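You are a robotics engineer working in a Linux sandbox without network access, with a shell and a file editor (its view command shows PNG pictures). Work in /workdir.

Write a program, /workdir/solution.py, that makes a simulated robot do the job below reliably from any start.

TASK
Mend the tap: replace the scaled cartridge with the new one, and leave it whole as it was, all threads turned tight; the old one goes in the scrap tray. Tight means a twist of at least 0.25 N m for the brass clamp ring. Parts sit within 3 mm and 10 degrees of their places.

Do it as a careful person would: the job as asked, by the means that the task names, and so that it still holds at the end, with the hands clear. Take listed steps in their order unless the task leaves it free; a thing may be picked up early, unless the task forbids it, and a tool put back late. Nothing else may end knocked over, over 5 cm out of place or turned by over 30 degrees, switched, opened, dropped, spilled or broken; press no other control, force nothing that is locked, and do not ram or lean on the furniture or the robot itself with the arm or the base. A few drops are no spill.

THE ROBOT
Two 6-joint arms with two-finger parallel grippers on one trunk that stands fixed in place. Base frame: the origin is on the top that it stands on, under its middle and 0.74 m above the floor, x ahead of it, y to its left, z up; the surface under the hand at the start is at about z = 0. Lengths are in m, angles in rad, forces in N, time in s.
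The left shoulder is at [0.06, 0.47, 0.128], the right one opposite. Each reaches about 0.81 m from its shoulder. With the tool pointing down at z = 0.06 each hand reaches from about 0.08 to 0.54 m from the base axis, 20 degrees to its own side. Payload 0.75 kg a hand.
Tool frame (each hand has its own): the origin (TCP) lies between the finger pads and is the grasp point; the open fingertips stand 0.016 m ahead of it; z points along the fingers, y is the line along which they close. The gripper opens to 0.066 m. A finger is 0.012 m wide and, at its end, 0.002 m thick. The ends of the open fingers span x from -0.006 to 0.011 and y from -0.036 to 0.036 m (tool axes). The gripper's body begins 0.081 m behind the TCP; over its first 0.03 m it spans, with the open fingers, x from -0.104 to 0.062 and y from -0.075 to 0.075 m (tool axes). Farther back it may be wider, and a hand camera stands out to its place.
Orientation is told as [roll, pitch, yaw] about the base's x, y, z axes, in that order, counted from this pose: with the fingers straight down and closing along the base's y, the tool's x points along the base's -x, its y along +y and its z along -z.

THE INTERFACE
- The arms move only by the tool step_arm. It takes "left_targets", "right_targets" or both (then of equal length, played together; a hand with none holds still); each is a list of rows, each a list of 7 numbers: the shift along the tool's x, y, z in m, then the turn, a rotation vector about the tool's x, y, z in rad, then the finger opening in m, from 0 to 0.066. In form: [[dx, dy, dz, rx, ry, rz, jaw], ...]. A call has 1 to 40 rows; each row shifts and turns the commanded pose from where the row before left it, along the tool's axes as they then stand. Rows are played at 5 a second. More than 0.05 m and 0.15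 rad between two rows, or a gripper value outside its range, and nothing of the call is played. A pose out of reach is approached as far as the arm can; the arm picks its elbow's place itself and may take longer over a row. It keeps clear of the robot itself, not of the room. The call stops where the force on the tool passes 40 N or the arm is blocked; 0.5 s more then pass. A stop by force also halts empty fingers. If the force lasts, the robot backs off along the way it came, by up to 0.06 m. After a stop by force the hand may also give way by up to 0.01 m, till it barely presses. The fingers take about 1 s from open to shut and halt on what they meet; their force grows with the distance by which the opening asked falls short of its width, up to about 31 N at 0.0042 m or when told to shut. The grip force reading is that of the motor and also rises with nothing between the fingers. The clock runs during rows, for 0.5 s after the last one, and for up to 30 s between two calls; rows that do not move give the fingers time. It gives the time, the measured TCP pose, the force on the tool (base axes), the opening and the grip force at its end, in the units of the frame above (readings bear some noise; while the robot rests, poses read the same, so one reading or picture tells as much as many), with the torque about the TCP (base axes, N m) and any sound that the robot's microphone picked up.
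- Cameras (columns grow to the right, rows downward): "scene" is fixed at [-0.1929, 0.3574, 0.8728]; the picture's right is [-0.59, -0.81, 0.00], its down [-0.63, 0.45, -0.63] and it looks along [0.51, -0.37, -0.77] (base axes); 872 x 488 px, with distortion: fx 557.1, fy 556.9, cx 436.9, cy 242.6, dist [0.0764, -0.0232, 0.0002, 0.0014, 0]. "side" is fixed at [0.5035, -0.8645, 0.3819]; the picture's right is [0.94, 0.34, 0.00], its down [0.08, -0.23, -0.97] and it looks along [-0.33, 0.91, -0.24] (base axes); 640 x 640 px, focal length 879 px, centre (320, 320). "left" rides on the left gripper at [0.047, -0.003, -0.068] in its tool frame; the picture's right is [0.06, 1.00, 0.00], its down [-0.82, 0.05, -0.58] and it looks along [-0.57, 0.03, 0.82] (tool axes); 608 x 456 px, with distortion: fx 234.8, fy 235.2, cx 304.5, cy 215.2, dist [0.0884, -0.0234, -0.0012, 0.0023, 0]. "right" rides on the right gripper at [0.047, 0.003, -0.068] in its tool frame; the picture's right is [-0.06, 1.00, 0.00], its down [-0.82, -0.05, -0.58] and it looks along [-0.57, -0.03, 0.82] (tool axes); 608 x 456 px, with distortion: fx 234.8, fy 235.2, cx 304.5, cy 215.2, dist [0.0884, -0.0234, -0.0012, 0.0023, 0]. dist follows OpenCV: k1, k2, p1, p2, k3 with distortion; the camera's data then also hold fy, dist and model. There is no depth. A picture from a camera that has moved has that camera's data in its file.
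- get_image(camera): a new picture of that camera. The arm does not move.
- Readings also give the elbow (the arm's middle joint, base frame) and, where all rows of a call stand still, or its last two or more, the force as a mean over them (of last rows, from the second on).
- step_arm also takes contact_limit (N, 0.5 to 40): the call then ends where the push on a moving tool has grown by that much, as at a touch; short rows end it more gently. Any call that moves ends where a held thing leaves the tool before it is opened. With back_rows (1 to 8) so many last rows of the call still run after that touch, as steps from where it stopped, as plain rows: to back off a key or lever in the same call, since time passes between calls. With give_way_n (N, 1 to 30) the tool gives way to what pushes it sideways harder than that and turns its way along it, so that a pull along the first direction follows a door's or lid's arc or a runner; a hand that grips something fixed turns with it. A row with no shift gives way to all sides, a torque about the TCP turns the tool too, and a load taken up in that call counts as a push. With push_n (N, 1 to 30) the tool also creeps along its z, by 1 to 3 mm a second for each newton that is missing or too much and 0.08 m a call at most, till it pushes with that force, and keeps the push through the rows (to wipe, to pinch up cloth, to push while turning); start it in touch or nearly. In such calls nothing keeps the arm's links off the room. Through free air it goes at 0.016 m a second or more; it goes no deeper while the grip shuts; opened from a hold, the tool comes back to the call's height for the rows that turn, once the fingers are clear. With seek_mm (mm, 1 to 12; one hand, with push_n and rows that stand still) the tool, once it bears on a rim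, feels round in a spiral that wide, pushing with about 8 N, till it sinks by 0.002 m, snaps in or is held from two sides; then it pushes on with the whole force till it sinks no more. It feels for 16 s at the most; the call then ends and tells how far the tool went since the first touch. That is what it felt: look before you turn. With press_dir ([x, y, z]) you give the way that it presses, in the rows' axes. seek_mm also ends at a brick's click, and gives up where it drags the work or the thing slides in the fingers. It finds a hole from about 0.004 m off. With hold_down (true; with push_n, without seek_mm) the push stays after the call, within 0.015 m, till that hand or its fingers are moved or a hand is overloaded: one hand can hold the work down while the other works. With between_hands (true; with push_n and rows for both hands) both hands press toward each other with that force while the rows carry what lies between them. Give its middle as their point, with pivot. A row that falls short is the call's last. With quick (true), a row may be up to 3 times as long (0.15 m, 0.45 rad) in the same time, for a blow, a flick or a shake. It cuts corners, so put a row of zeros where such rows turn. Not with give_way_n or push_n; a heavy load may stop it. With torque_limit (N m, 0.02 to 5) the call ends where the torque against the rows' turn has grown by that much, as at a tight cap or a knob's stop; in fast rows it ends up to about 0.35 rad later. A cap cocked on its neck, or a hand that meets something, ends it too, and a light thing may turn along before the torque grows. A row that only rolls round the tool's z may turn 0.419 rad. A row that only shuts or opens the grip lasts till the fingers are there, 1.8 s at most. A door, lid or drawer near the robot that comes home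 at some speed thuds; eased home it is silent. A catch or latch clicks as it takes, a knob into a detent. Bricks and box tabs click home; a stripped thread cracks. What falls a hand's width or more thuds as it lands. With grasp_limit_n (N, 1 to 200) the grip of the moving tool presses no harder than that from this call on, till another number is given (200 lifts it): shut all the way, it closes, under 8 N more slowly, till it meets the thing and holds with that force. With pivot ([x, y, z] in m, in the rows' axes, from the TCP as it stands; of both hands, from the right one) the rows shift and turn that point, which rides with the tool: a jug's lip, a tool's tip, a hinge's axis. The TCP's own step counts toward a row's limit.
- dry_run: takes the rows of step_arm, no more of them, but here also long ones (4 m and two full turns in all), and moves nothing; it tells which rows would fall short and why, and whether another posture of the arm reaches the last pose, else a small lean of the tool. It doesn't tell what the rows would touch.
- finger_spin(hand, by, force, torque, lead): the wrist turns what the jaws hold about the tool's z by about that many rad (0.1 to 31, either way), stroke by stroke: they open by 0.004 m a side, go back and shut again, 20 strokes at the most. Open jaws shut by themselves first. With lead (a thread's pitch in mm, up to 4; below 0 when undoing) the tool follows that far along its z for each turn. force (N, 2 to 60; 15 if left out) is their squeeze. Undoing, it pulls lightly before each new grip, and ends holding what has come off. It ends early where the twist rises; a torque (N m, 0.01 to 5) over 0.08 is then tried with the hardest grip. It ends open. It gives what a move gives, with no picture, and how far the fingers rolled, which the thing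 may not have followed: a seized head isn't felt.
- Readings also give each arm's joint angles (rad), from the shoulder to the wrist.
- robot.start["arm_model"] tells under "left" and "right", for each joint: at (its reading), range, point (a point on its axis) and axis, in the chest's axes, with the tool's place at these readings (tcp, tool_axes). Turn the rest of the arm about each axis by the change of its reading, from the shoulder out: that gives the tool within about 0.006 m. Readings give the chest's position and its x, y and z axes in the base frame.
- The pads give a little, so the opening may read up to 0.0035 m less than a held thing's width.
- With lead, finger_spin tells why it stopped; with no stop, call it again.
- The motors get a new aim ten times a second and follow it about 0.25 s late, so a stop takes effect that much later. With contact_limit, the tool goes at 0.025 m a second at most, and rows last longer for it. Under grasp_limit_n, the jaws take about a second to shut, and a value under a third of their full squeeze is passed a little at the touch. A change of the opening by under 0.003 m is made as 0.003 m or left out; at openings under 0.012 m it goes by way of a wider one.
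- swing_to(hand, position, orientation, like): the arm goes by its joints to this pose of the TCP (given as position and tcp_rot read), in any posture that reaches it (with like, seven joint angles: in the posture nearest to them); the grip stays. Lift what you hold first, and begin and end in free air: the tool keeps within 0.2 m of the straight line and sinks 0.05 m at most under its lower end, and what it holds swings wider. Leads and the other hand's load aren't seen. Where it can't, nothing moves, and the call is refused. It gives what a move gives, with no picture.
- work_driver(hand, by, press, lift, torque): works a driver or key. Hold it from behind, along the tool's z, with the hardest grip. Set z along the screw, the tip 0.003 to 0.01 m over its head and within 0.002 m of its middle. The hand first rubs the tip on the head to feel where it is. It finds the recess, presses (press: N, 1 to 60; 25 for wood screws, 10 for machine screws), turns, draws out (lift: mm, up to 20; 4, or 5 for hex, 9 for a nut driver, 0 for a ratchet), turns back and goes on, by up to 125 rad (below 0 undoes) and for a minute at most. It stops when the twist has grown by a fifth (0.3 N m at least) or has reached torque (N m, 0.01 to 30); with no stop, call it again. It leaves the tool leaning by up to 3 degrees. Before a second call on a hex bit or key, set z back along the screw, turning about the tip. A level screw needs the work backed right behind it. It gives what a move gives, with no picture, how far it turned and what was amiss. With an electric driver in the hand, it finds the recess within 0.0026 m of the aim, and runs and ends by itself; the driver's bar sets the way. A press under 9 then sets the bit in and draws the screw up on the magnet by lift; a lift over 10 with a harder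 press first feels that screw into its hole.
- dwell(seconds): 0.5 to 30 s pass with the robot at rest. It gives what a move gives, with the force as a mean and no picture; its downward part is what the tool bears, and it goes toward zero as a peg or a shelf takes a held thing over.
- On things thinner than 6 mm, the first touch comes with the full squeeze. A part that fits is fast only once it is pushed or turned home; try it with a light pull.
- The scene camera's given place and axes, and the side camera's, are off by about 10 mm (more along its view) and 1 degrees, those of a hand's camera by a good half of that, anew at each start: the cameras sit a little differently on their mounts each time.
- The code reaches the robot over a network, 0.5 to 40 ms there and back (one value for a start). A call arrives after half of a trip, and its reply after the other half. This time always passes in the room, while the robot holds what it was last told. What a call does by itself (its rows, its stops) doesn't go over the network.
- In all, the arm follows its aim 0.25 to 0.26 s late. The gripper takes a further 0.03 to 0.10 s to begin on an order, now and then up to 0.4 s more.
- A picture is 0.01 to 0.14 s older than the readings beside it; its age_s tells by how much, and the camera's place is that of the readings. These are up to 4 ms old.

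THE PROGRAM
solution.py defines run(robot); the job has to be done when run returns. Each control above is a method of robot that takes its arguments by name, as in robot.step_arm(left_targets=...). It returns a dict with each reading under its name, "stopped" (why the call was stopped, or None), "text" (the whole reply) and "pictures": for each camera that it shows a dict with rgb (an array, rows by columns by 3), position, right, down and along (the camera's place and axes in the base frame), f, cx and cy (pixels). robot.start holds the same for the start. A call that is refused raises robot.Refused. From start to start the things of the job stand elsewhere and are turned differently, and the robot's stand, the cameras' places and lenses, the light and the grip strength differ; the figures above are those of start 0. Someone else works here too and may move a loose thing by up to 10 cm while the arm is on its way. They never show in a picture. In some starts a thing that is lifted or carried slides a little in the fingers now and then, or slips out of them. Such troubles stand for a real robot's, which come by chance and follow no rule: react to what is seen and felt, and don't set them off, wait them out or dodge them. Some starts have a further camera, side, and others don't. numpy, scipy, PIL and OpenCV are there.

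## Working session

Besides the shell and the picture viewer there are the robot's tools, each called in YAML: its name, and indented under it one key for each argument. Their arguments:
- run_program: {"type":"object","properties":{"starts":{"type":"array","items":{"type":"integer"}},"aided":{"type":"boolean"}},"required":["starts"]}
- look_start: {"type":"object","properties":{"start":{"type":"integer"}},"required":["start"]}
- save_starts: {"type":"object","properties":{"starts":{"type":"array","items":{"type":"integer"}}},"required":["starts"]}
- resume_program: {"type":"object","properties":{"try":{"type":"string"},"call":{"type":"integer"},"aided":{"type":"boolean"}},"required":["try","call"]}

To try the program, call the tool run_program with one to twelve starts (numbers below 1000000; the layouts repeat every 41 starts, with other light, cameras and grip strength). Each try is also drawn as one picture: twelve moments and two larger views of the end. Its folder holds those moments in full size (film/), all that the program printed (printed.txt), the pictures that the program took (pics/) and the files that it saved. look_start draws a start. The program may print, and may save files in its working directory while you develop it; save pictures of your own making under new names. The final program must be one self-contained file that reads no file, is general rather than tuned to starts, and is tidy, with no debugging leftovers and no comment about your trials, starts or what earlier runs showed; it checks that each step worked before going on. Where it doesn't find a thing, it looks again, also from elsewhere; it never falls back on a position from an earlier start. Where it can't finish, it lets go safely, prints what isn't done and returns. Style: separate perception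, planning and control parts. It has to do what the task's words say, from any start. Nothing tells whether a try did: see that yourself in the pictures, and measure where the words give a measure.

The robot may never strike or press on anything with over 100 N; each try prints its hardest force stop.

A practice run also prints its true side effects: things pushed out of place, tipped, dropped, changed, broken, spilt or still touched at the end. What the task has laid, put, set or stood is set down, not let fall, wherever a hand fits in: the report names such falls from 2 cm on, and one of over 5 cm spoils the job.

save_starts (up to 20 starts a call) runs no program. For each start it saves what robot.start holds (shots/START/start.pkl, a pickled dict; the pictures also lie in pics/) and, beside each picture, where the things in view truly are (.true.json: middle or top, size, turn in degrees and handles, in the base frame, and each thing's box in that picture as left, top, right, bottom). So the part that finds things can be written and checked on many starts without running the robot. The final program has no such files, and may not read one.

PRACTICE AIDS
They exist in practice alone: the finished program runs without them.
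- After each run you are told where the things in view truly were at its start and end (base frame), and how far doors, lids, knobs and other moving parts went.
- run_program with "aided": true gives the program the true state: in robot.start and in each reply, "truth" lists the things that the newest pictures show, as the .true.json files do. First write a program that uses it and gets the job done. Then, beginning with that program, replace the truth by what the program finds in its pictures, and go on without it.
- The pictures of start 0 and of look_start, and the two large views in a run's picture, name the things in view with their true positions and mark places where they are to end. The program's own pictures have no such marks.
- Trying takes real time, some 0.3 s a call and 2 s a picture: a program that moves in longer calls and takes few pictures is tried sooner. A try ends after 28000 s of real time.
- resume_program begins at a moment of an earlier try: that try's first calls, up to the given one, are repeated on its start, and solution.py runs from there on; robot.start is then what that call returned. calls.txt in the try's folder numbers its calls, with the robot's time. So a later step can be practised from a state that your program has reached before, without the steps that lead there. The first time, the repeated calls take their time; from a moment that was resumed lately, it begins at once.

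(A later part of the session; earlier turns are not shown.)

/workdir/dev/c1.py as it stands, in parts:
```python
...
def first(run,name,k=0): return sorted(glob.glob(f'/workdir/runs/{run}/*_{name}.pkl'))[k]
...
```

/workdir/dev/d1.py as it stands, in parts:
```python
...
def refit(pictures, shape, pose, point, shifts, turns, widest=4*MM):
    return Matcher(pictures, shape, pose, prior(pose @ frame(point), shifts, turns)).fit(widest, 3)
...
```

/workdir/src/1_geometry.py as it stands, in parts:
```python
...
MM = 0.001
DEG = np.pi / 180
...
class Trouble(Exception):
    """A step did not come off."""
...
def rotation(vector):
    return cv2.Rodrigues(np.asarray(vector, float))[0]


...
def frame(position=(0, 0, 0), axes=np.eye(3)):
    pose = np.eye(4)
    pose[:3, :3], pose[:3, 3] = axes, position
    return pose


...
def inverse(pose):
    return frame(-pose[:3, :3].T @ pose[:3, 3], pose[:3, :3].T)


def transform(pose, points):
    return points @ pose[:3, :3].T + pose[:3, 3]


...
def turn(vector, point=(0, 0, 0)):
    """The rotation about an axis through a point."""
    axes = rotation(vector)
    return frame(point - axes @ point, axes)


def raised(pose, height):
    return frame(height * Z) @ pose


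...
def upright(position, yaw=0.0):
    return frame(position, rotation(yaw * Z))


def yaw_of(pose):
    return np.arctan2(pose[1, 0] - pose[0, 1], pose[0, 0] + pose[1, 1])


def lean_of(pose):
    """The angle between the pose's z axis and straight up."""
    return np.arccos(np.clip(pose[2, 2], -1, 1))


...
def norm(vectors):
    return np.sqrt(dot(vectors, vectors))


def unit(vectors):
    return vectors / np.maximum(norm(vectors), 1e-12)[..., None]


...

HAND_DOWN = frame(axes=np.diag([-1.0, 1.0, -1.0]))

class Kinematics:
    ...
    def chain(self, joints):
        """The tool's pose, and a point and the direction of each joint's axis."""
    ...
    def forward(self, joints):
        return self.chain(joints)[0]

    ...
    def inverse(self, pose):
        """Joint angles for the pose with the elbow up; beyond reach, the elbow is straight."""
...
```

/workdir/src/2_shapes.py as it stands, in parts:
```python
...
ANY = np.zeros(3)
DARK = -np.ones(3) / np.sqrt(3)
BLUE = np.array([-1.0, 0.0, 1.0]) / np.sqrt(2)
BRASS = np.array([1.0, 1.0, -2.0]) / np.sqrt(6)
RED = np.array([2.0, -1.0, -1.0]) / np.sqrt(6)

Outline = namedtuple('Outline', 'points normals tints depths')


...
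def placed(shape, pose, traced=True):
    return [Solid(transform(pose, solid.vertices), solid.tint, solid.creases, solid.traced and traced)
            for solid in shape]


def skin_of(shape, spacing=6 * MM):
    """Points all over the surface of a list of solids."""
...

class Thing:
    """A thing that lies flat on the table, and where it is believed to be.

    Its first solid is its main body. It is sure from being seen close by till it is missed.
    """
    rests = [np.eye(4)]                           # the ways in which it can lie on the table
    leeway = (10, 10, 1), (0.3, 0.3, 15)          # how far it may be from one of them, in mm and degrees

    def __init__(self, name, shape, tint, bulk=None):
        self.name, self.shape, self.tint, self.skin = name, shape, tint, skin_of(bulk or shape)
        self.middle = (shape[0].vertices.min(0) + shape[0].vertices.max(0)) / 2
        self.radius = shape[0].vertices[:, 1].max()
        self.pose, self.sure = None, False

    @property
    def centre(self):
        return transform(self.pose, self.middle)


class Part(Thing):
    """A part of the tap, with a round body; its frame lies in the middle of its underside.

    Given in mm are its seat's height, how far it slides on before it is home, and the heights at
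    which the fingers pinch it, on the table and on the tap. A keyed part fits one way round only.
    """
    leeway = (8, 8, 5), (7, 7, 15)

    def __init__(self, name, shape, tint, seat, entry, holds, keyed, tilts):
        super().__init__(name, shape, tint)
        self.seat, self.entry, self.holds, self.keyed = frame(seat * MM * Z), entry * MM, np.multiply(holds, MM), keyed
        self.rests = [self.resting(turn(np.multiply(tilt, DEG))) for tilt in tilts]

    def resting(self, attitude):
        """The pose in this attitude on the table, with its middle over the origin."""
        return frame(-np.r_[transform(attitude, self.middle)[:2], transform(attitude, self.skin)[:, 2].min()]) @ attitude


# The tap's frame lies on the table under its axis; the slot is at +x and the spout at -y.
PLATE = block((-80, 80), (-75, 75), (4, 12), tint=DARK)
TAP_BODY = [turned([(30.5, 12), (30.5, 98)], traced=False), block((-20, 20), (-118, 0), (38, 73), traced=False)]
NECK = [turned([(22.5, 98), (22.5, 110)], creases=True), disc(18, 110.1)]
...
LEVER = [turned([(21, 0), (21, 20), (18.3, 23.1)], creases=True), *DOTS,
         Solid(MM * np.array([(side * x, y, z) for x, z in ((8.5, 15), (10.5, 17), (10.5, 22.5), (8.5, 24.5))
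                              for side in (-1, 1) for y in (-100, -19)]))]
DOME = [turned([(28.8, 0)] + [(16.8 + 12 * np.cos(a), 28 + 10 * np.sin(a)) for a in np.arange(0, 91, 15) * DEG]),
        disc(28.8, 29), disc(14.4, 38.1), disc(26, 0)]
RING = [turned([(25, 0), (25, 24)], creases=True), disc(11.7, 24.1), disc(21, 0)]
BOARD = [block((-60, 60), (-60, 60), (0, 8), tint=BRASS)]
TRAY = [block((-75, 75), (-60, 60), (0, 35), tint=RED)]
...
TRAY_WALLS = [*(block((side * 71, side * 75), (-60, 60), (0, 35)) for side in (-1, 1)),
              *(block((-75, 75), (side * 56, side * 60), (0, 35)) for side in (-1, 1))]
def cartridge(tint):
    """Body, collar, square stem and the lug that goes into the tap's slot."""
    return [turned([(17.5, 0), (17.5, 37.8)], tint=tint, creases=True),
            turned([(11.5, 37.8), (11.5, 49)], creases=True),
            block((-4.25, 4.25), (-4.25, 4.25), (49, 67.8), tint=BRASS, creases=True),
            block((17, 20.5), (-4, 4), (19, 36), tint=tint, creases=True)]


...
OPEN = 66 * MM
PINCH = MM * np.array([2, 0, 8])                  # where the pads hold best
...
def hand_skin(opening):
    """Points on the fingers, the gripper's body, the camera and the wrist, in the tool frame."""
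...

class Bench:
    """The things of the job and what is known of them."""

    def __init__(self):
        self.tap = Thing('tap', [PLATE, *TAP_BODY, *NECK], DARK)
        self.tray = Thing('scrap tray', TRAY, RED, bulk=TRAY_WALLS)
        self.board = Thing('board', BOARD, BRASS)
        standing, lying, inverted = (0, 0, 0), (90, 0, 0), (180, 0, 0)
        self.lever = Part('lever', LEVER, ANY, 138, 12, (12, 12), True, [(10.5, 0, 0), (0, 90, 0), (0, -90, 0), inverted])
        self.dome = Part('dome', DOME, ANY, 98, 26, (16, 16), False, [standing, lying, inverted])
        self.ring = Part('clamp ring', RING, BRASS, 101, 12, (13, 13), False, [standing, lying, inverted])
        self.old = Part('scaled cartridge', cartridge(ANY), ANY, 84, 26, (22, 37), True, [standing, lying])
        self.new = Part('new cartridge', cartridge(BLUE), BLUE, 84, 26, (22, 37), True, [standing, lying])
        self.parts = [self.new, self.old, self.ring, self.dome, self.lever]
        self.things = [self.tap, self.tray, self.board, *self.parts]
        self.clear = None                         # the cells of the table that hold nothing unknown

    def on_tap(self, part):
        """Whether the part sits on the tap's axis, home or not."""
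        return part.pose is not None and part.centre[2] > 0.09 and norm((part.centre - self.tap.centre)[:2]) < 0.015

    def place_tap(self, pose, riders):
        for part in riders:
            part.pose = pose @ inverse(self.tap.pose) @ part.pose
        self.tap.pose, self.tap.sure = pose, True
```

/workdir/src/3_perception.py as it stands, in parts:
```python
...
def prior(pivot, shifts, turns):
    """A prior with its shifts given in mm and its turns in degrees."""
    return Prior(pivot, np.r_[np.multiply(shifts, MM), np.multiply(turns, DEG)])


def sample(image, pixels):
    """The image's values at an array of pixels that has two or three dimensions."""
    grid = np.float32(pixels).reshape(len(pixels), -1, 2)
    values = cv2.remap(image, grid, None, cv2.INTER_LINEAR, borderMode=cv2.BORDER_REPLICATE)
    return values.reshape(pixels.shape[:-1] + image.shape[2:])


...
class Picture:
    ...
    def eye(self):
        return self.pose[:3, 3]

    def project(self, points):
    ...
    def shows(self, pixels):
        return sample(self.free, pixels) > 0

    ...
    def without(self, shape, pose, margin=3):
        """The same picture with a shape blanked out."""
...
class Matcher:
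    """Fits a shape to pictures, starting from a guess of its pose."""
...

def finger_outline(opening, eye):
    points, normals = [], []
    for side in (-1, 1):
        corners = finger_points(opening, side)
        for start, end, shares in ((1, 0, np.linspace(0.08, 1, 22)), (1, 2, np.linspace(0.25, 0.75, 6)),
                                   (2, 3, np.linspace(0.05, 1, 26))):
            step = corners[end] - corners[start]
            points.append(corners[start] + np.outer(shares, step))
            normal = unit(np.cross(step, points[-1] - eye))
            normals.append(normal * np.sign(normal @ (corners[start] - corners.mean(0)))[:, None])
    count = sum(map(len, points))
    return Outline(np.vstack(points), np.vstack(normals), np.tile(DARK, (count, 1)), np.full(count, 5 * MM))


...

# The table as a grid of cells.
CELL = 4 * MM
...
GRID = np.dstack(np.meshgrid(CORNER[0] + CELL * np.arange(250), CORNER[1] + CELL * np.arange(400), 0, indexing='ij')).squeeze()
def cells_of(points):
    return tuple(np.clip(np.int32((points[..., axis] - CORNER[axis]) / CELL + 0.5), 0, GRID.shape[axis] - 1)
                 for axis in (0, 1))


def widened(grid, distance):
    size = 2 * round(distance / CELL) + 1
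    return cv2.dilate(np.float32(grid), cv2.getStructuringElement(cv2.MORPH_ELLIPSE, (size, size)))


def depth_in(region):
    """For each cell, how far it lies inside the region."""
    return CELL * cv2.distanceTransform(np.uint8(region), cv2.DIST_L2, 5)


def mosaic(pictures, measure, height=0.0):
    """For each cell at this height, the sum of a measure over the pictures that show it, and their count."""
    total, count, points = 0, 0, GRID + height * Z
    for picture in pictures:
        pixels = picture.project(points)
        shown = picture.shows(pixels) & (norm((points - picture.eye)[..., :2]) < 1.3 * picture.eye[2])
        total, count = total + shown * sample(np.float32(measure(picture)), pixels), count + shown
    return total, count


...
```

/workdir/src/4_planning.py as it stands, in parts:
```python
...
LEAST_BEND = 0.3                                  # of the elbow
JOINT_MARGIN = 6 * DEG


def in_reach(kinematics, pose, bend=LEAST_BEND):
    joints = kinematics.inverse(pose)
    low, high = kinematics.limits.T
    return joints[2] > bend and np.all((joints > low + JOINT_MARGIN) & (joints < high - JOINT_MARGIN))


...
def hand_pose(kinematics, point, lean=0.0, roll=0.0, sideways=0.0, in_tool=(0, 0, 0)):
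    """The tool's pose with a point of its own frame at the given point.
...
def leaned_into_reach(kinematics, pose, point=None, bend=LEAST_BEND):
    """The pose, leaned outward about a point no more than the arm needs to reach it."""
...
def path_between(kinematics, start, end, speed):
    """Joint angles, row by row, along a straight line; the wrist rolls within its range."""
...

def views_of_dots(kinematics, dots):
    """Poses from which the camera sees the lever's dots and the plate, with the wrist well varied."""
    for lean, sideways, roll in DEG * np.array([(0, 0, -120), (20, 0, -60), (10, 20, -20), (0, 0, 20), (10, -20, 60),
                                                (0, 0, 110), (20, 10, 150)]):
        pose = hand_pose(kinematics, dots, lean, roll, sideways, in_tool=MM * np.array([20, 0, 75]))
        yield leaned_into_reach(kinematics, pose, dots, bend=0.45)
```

```bash
cd /workdir && python - <<'EOF'
p='src/2_shapes.py'; s=open(p).read()
a=s.index('class Thing:'); b=s.index("# The tap's frame lies")
s=s[:a]+'''class Thing:
    """A thing that lies flat on the table, and where it is believed to be.

    Its first solid is its main body. Its doubt is how far off it may be; 0 once seen from close by.
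    """
    rests = [np.eye(4)]                           # the ways in which it can lie on the table
    leeway = (10, 10, 1), (0.3, 0.3, 15)          # how far it may be from one of them, in mm and degrees

    def __init__(self, name, shape, tint, bulk=None):
        self.name, self.shape, self.tint, self.skin = name, shape, tint, skin_of(bulk or shape)
        self.middle = (shape[0].vertices.min(0) + shape[0].vertices.max(0)) / 2
        self.radius = shape[0].vertices[:, 1].max()
        self.pose, self.doubt = None, ANYWHERE

    @property
    def centre(self):
        return transform(self.pose, self.middle)


class Part(Thing):
    """A part of the tap, with a round body; its frame lies in the middle of its underside.

    Given in mm are its seat's height, how far above that it starts to slide on, the stretch over
    which it is pressed or screwed home, and the heights at which the fingers pinch it on the table
    and on the tap. The tilts, in degrees, are those in which it can lie; the first is the best.
    """
    leeway = (8, 8, 5), (7, 7, 15)

    def __init__(self, name, shape, tint, seat, entry, catch, holds, tilts):
        super().__init__(name, shape, tint)
        self.seat, self.entry, self.catch = frame(seat * MM * Z), entry * MM, catch * MM
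        self.holds = np.multiply(holds, MM)
        self.opening = min(OPEN, 2 * self.radius + 18 * MM)
        self.rests = [self.resting(turn(np.multiply(tilt, DEG))) for tilt in tilts]

    def resting(self, attitude):
        """The pose in this attitude on the table, with its middle over the origin."""
        return frame(-np.r_[transform(attitude, self.middle)[:2], transform(attitude, self.skin)[:, 2].min()]) @ attitude


'''+s[b:]
s=s.replace('''Outline = namedtuple('Outline', 'points normals tints depths')
''','''# How far a thing may be from where it is believed to be.
CLOSE, NEARBY, FAR, ANYWHERE = 0.02, 0.14, 0.3, 2.0

Outline = namedtuple('Outline', 'points normals tints depths')
''')
a=s.index('class Bench:')
s=s[:a]+'''class Bench:
    """The things of the job and what is known of them."""

    def __init__(self):
        self.tap = Thing('tap', [PLATE, *TAP_BODY, *NECK], DARK)
        self.tray = Thing('scrap tray', TRAY, RED, bulk=TRAY_WALLS)
        self.board = Thing('board', BOARD, BRASS)
        standing, lying, inverted = (0, 0, 0), (90, 0, 0), (180, 0, 0)
        self.lever = Part('lever', LEVER, ANY, 138, 14, 6, (12, 12), [(10.5, 0, 0), (0, 90, 0), (0, -90, 0), inverted])
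        self.dome = Part('dome', DOME, ANY, 98, 27, 6, (16, 16), [standing, lying, inverted])
        self.ring = Part('clamp ring', RING, BRASS, 101, 12, 7, (13, 13), [standing, lying, inverted])
        self.old = Part('scaled cartridge', cartridge(ANY), ANY, 84, 26, 26, (22, 37), [standing, lying])
        self.new = Part('new cartridge', cartridge(BLUE), BLUE, 84, 26, 26, (22, 37), [standing, lying])
        self.parts = [self.new, self.old, self.ring, self.dome, self.lever]
        self.things = [self.tap, self.tray, self.board, *self.parts]
        self.riders = []                          # the parts that sit squarely on the tap
        self.clear = np.zeros(GRID.shape[:2], bool)   # the cells of the table that hold nothing unknown

    def seat(self, part):
        return self.tap.pose @ part.seat

    def put_whole_tap(self, pose):
        self.tap.pose, self.tap.doubt = pose, 0
        self.riders = [self.old, self.ring, self.dome, self.lever]
        for part in self.riders:
            part.pose, part.doubt = self.seat(part), 0

    def move_tap(self, pose):
        for part in self.riders:
            part.pose = pose @ inverse(self.tap.pose) @ part.pose
        self.tap.pose = pose

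    def tap_shape(self):
        """The tap with the parts on it."""
        return self.tap.shape + [solid for part in self.riders
                                 for solid in placed(part.shape, inverse(self.tap.pose) @ part.pose)]
'''
open(p,'w').write(s)

p='src/3_perception.py'; s=open(p).read()
a=s.index('# The table as a grid of cells.'); b=s.index('def mosaic(')
grid=s[a:b]; s=s[:a]+s[b:]
s=s.replace('''def finger_outline(''','''def refit(pictures, shape, pose, pivot, shifts, turns, widest=4 * MM):
    """The best fit near a pose; the leeway is in mm and degrees, in the pivot's frame."""
    return Matcher(pictures, shape, pose, prior(pivot, shifts, turns)).fit(widest, keep=3)


def finger_outline(''')
s+='''

def levelled(pose, point, height=0.0):
    """The upright pose at this height that has a point of its axis where the given pose has it."""
    return upright(transform(pose, point) * [1, 1, 0] + height * Z, yaw_of(pose))


def refit_tap(pictures, bench):
    """The tap with the parts on it, close to where it is believed to be."""
    shape = bench.tap_shape()
    top = (max(solid.vertices[:, 2].max() for solid in shape) - 10 * MM) * Z
    guess = levelled(bench.tap.pose, top)
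    return refit(pictures, shape, guess, guess @ frame(top), (2.5, 2.5, 1), (0.4, 0.4, 1.5))


def refit_thing(pictures, thing):
    """A thing that lies as believed, though it may have shifted a little."""
    return refit(pictures, thing.shape, thing.pose, frame(thing.centre), (3, 3, 1), (0.7, 0.7, 2))


def refit_held(picture, part, tool):
    """The part in the fingers, where it was gripped or else where it has slid to."""
    pivot = tool @ frame(PINCH)
    kept = refit([picture], part.shape, part.pose, pivot, (1, 1, 1), (0.5, 1, 1.5), 2 * MM)
    slid = refit([picture], part.shape, part.pose, pivot, (4, 1, 5), (1, 8, 5))
    return slid if slid.score > kept.score + 0.05 else kept


def lug_angle(pictures, part, pose):
    """The turn about its axis that brings the lug onto the blue bump in a cartridge's silhouette."""
    angles = np.arange(0, 360, 4) * DEG
    probes = np.array([[(19.5 * np.cos(a), 19.5 * np.sin(a), z) for z in range(21, 36, 2)] for a in angles]) * MM
    evidence = 0
    for picture in pictures:
        seen = refit([picture], part.shape[:2], pose, pose @ frame(part.middle), (1.5, 1.5, 1), (1, 1, 0.1), 2 * MM).pose
        pixels = picture.project(transform(seen, probes))
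        red, _, blue = np.moveaxis(sample(picture.colours, pixels), -1, 0)
        blueness = np.clip(4 * (blue - red) / (blue + red + 1e-6), 0, 1)
        evidence += np.mean(picture.without(part.shape[:3], seen, 0).shows(pixels) * (blueness - 0.5), 1)
    return angles[np.argmax(sum(np.roll(evidence, shift) for shift in range(-2, 3)))]


def study(pictures, part):
    """The exact pose of a part, from close pictures taken round it."""
    fit = refit(pictures, part.shape, part.pose, part.pose @ frame(part.middle), (4, 4, 4), (5, 5, 4), 5 * MM)
    pose = fit.pose
    if part.tint is BLUE:
        pose = pose @ turn(lug_angle(pictures, part, pose) * Z)
        fit = refit(pictures, part.shape, pose, pose @ frame(part.middle), (1, 1, 1), (1, 1, 6), 2 * MM)
    if lean_of(fit.pose) < 3 * DEG:
        return fit._replace(pose=levelled(fit.pose, part.middle, fit.pose[2, 3]))
    return fit
'''
open(p,'w').write(s)
p='src/1_geometry.py'; s=open(p).read()
s=s.replace("HAND_DOWN = frame(",grid+"HAND_DOWN = frame(")
open(p,'w').write(s)

p='src/4_planning.py'; s=open(p).read()
a=s.index('def views_of_dots')
s=s[:a]+'''def rest_pose(kinematics):
    return next(vantage_points(kinematics, 0))


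def vantage_points(kinematics, attempt):
    """Poses high over the arm's half of the table; other ones for each attempt."""
    side = np.sign(kinematics.shoulder[1])
    for y, lean, roll in ((0.42, 0, 0), (0.42, 0, 110), (0.42, 0, -110), (0.17, 0, -110), (0.17, 25, 0), (0.17, 0, 110)):
        point = np.array([0.255 - 0.03 * attempt, side * (y + 0.03 * attempt), 0.32])
        yield leaned_into_reach(kinematics, hand_pose(kinematics, point, lean * DEG, side * (roll + 25 * attempt) * DEG))


def views_of_dots(kinematics, dots):
    """Poses from which the camera sees the lever's dots and the plate, with the wrist well varied."""
    for lean, sideways, roll in DEG * np.array([
            (0, 0, -120), (20, 0, -60), (10, 20, -20), (0, 0, 20), (10, -20, 60), (0, 0, 110), (20, 10, 150),
            (15, 15, 80), (25, -10, 0), (10, -15, -40), (10, 15, -90), (15, -10, -150)]):
        pose = hand_pose(kinematics, dots, lean, roll, sideways, in_tool=MM * np.array([20, 0, 75]))
        yield leaned_into_reach(kinematics, pose, dots, bend=0.45)


def views_of(kinematics, relief, point, distance, twist=0.0):
    """Three poses with the point in clear view beyond the fingertips, from different sides."""
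    for roll in np.array([-110, 0, 110]) * DEG + twist:
        for extra in np.arange(0, 0.25, 0.015):
            pose = hand_pose(kinematics, point, roll=roll, in_tool=(0.01, 0, distance + extra))
            pose = leaned_into_reach(kinematics, pose, point)
            if relief.gap(kinematics, pose, hand_skin(OPEN), wide=True) > 0.015:
                yield pose
                break


def backed_off(kinematics, tool, distance=45 * MM):
    return leaned_into_reach(kinematics, tool @ frame(-distance * Z))


def peeking(kinematics, tool, height):
    """The tool raised and set aside, so that the camera sees past its load to the place below."""
    return leaned_into_reach(kinematics, frame(height * Z - 45 * MM * unit(tool[:3, 0] * [1, 1, 0])) @ tool)


class Relief:
    """How high each cell of the table is built up; unknown things are taken to rise steeply."""

    def __init__(self, bench, leave_out=None):
        heights = np.where(norm(GRID) < 0.05, 1, np.minimum(1.7 * depth_in(~bench.clear), 0.27))
        for thing in bench.things:
            if thing.pose is not None and thing is not leave_out:
                points = transform(thing.pose, thing.skin)
                np.maximum.at(heights, cells_of(points), points[:, 2])
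        self.exact = cv2.morphologyEx(heights, cv2.MORPH_CLOSE, None)
        self.wide = widened(self.exact, 12 * MM)

    def gap(self, kinematics, tool, points, wide=False):
        """How far the forearm and these points of the tool frame stay above everything."""
        joints = kinematics.chain(kinematics.inverse(tool))[1]
        points = np.vstack([transform(tool, points), np.linspace(joints[2], joints[4], 20) - 0.05 * Z])
        return np.min(points[:, 2] - (self.wide if wide else self.exact)[cells_of(points)])


def route(kinematics, relief, joints, goal, points):
    """The corners of a way up, across and down that keeps these points of the tool frame clear."""
    start = kinematics.forward(joints)
    for height in max(start[2, 3], goal[2, 3]) + np.arange(0, 0.35, 0.01):
        corners = [leaned_into_reach(kinematics, raised(pose, height - pose[2, 3])) for pose in (start, goal)]
        across = [corners[0], *map(kinematics.forward, path_between(kinematics, *map(kinematics.inverse, corners), 0.08))]
        if all(transform(pose, points)[:, 2].min() > LOW_TRAVEL and relief.gap(kinematics, pose, points, wide=True) > 0.012
               for pose in across):
            return [*corners, goal]
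    raise Trouble('there is no clear way')


Plan = namedtuple('Plan', 'cost grip goal')
NO_PLAN = Plan(np.inf, None, None)


@cache
def grips(part, hold):
    """The tool's poses in the part's frame that pinch its round body, each with its cost."""
    found = []
    for azimuth, pitch in product(np.arange(0, 360, 15) * DEG, np.arange(-180, 180, 10) * DEG):
        grip = upright(hold * Z, azimuth) @ turn(pitch * Y) @ HAND_DOWN @ frame(-PINCH)
        x, y, z = transform(inverse(grip), part.skin).T
        bulge = np.abs(y[(np.abs(x - PINCH[0]) < 11 * MM) & (z < 17 * MM)]).max() - part.radius
        if bulge < 4 * MM and z.min() > -55 * MM:
            found.append((1.0 * (bulge > 0.5 * MM) + 8 * max(x.max() - part.radius, 0) + 3 * np.abs(y).max(), grip))
    return found


def slant(tool):
    """The cost of the tool's lean; it counts double where the fingers do not close level."""
    return (lean_of(tool @ HAND_DOWN)**2 + tool[2, 1]**2) / (30 * DEG)**2


def strain(kinematics, relief, tool, points):
    """The cost of holding the tool there; it is infinite out of reach or too close to something."""
    if not (in_reach(kinematics, tool) and in_reach(kinematics, raised(tool, 35 * MM))
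            and relief.gap(kinematics, tool, points) > 1.5 * MM):
        return np.inf
    return slant(tool) + 0.06 * kinematics.inverse(tool)[5]**2 + 0.5 * (relief.gap(kinematics, tool, points, wide=True) < 0)


def plan_transfer(kinematics, relief, part, hold, goals, most_lean=60 * DEG):
    """The cheapest grip that takes the part from where it is to one of the goals."""
    best, points = NO_PLAN, hand_skin(part.opening)
    for cost, grip in sorted(grips(part, hold), key=lambda entry: entry[0] + slant(part.pose @ entry[1])):
        if cost + slant(part.pose @ grip) >= min(best.cost, 6):
            break
        ends = [goal for goal in goals if lean_of(goal @ grip @ HAND_DOWN) <= most_lean]
        cost += strain(kinematics, relief, part.pose @ grip, points) if ends else np.inf
        for goal in ends:
            if cost + slant(goal @ grip) < best.cost:
                best = min(best, Plan(cost + strain(kinematics, relief, goal @ grip, points), grip, goal),
                           key=lambda plan: plan.cost)
    return best


def spun_round(point, pose):
    return [upright(point, yaw) @ pose for yaw in np.arange(0, 360, 30) * DEG]


def parking_places(kinematics, relief, wish, count=4):
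    """Roomy places on the table that the arm reaches with ease, close to a wished one."""
    room, span = depth_in(relief.exact < 2 * MM), norm((GRID - kinematics.shoulder)[..., :2])
    merit = np.where((room > 0.04) & (span > 0.22) & (span < 0.52), np.minimum(room, 0.08) - 0.15 * norm(GRID - wish), -1)
    for _ in range(count):
        best = np.unravel_index(np.argmax(merit), merit.shape)
        if merit[best] > -1:
            yield GRID[best]
        merit[norm(GRID - GRID[best]) < 0.05] = -1


def parking_poses(relief, part, place, rest):
    """The ways to lay the part down at a place with room all round it."""
    return [pose for pose in spun_round(place, rest)
            if widened(relief.wide, 8 * MM)[cells_of(transform(pose, part.skin))].max() < 2 * MM]


def hops():
    """Level offsets at which to try a fit, the nearest first."""
    yield np.zeros(3)
    for radius, count in ((1.4 * MM, 6), (2.8 * MM, 10)):
        for angle in np.arange(count) * 2 * np.pi / count:
            yield radius * rotation(angle * Z) @ X
'''
s=s.replace("JOINT_MARGIN = 6 * DEG\n","JOINT_MARGIN = 6 * DEG\nLOW_TRAVEL = 0.085                                # above any loose thing\n")
open(p,'w').write(s)
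EOF
```

```text
(no output)
```

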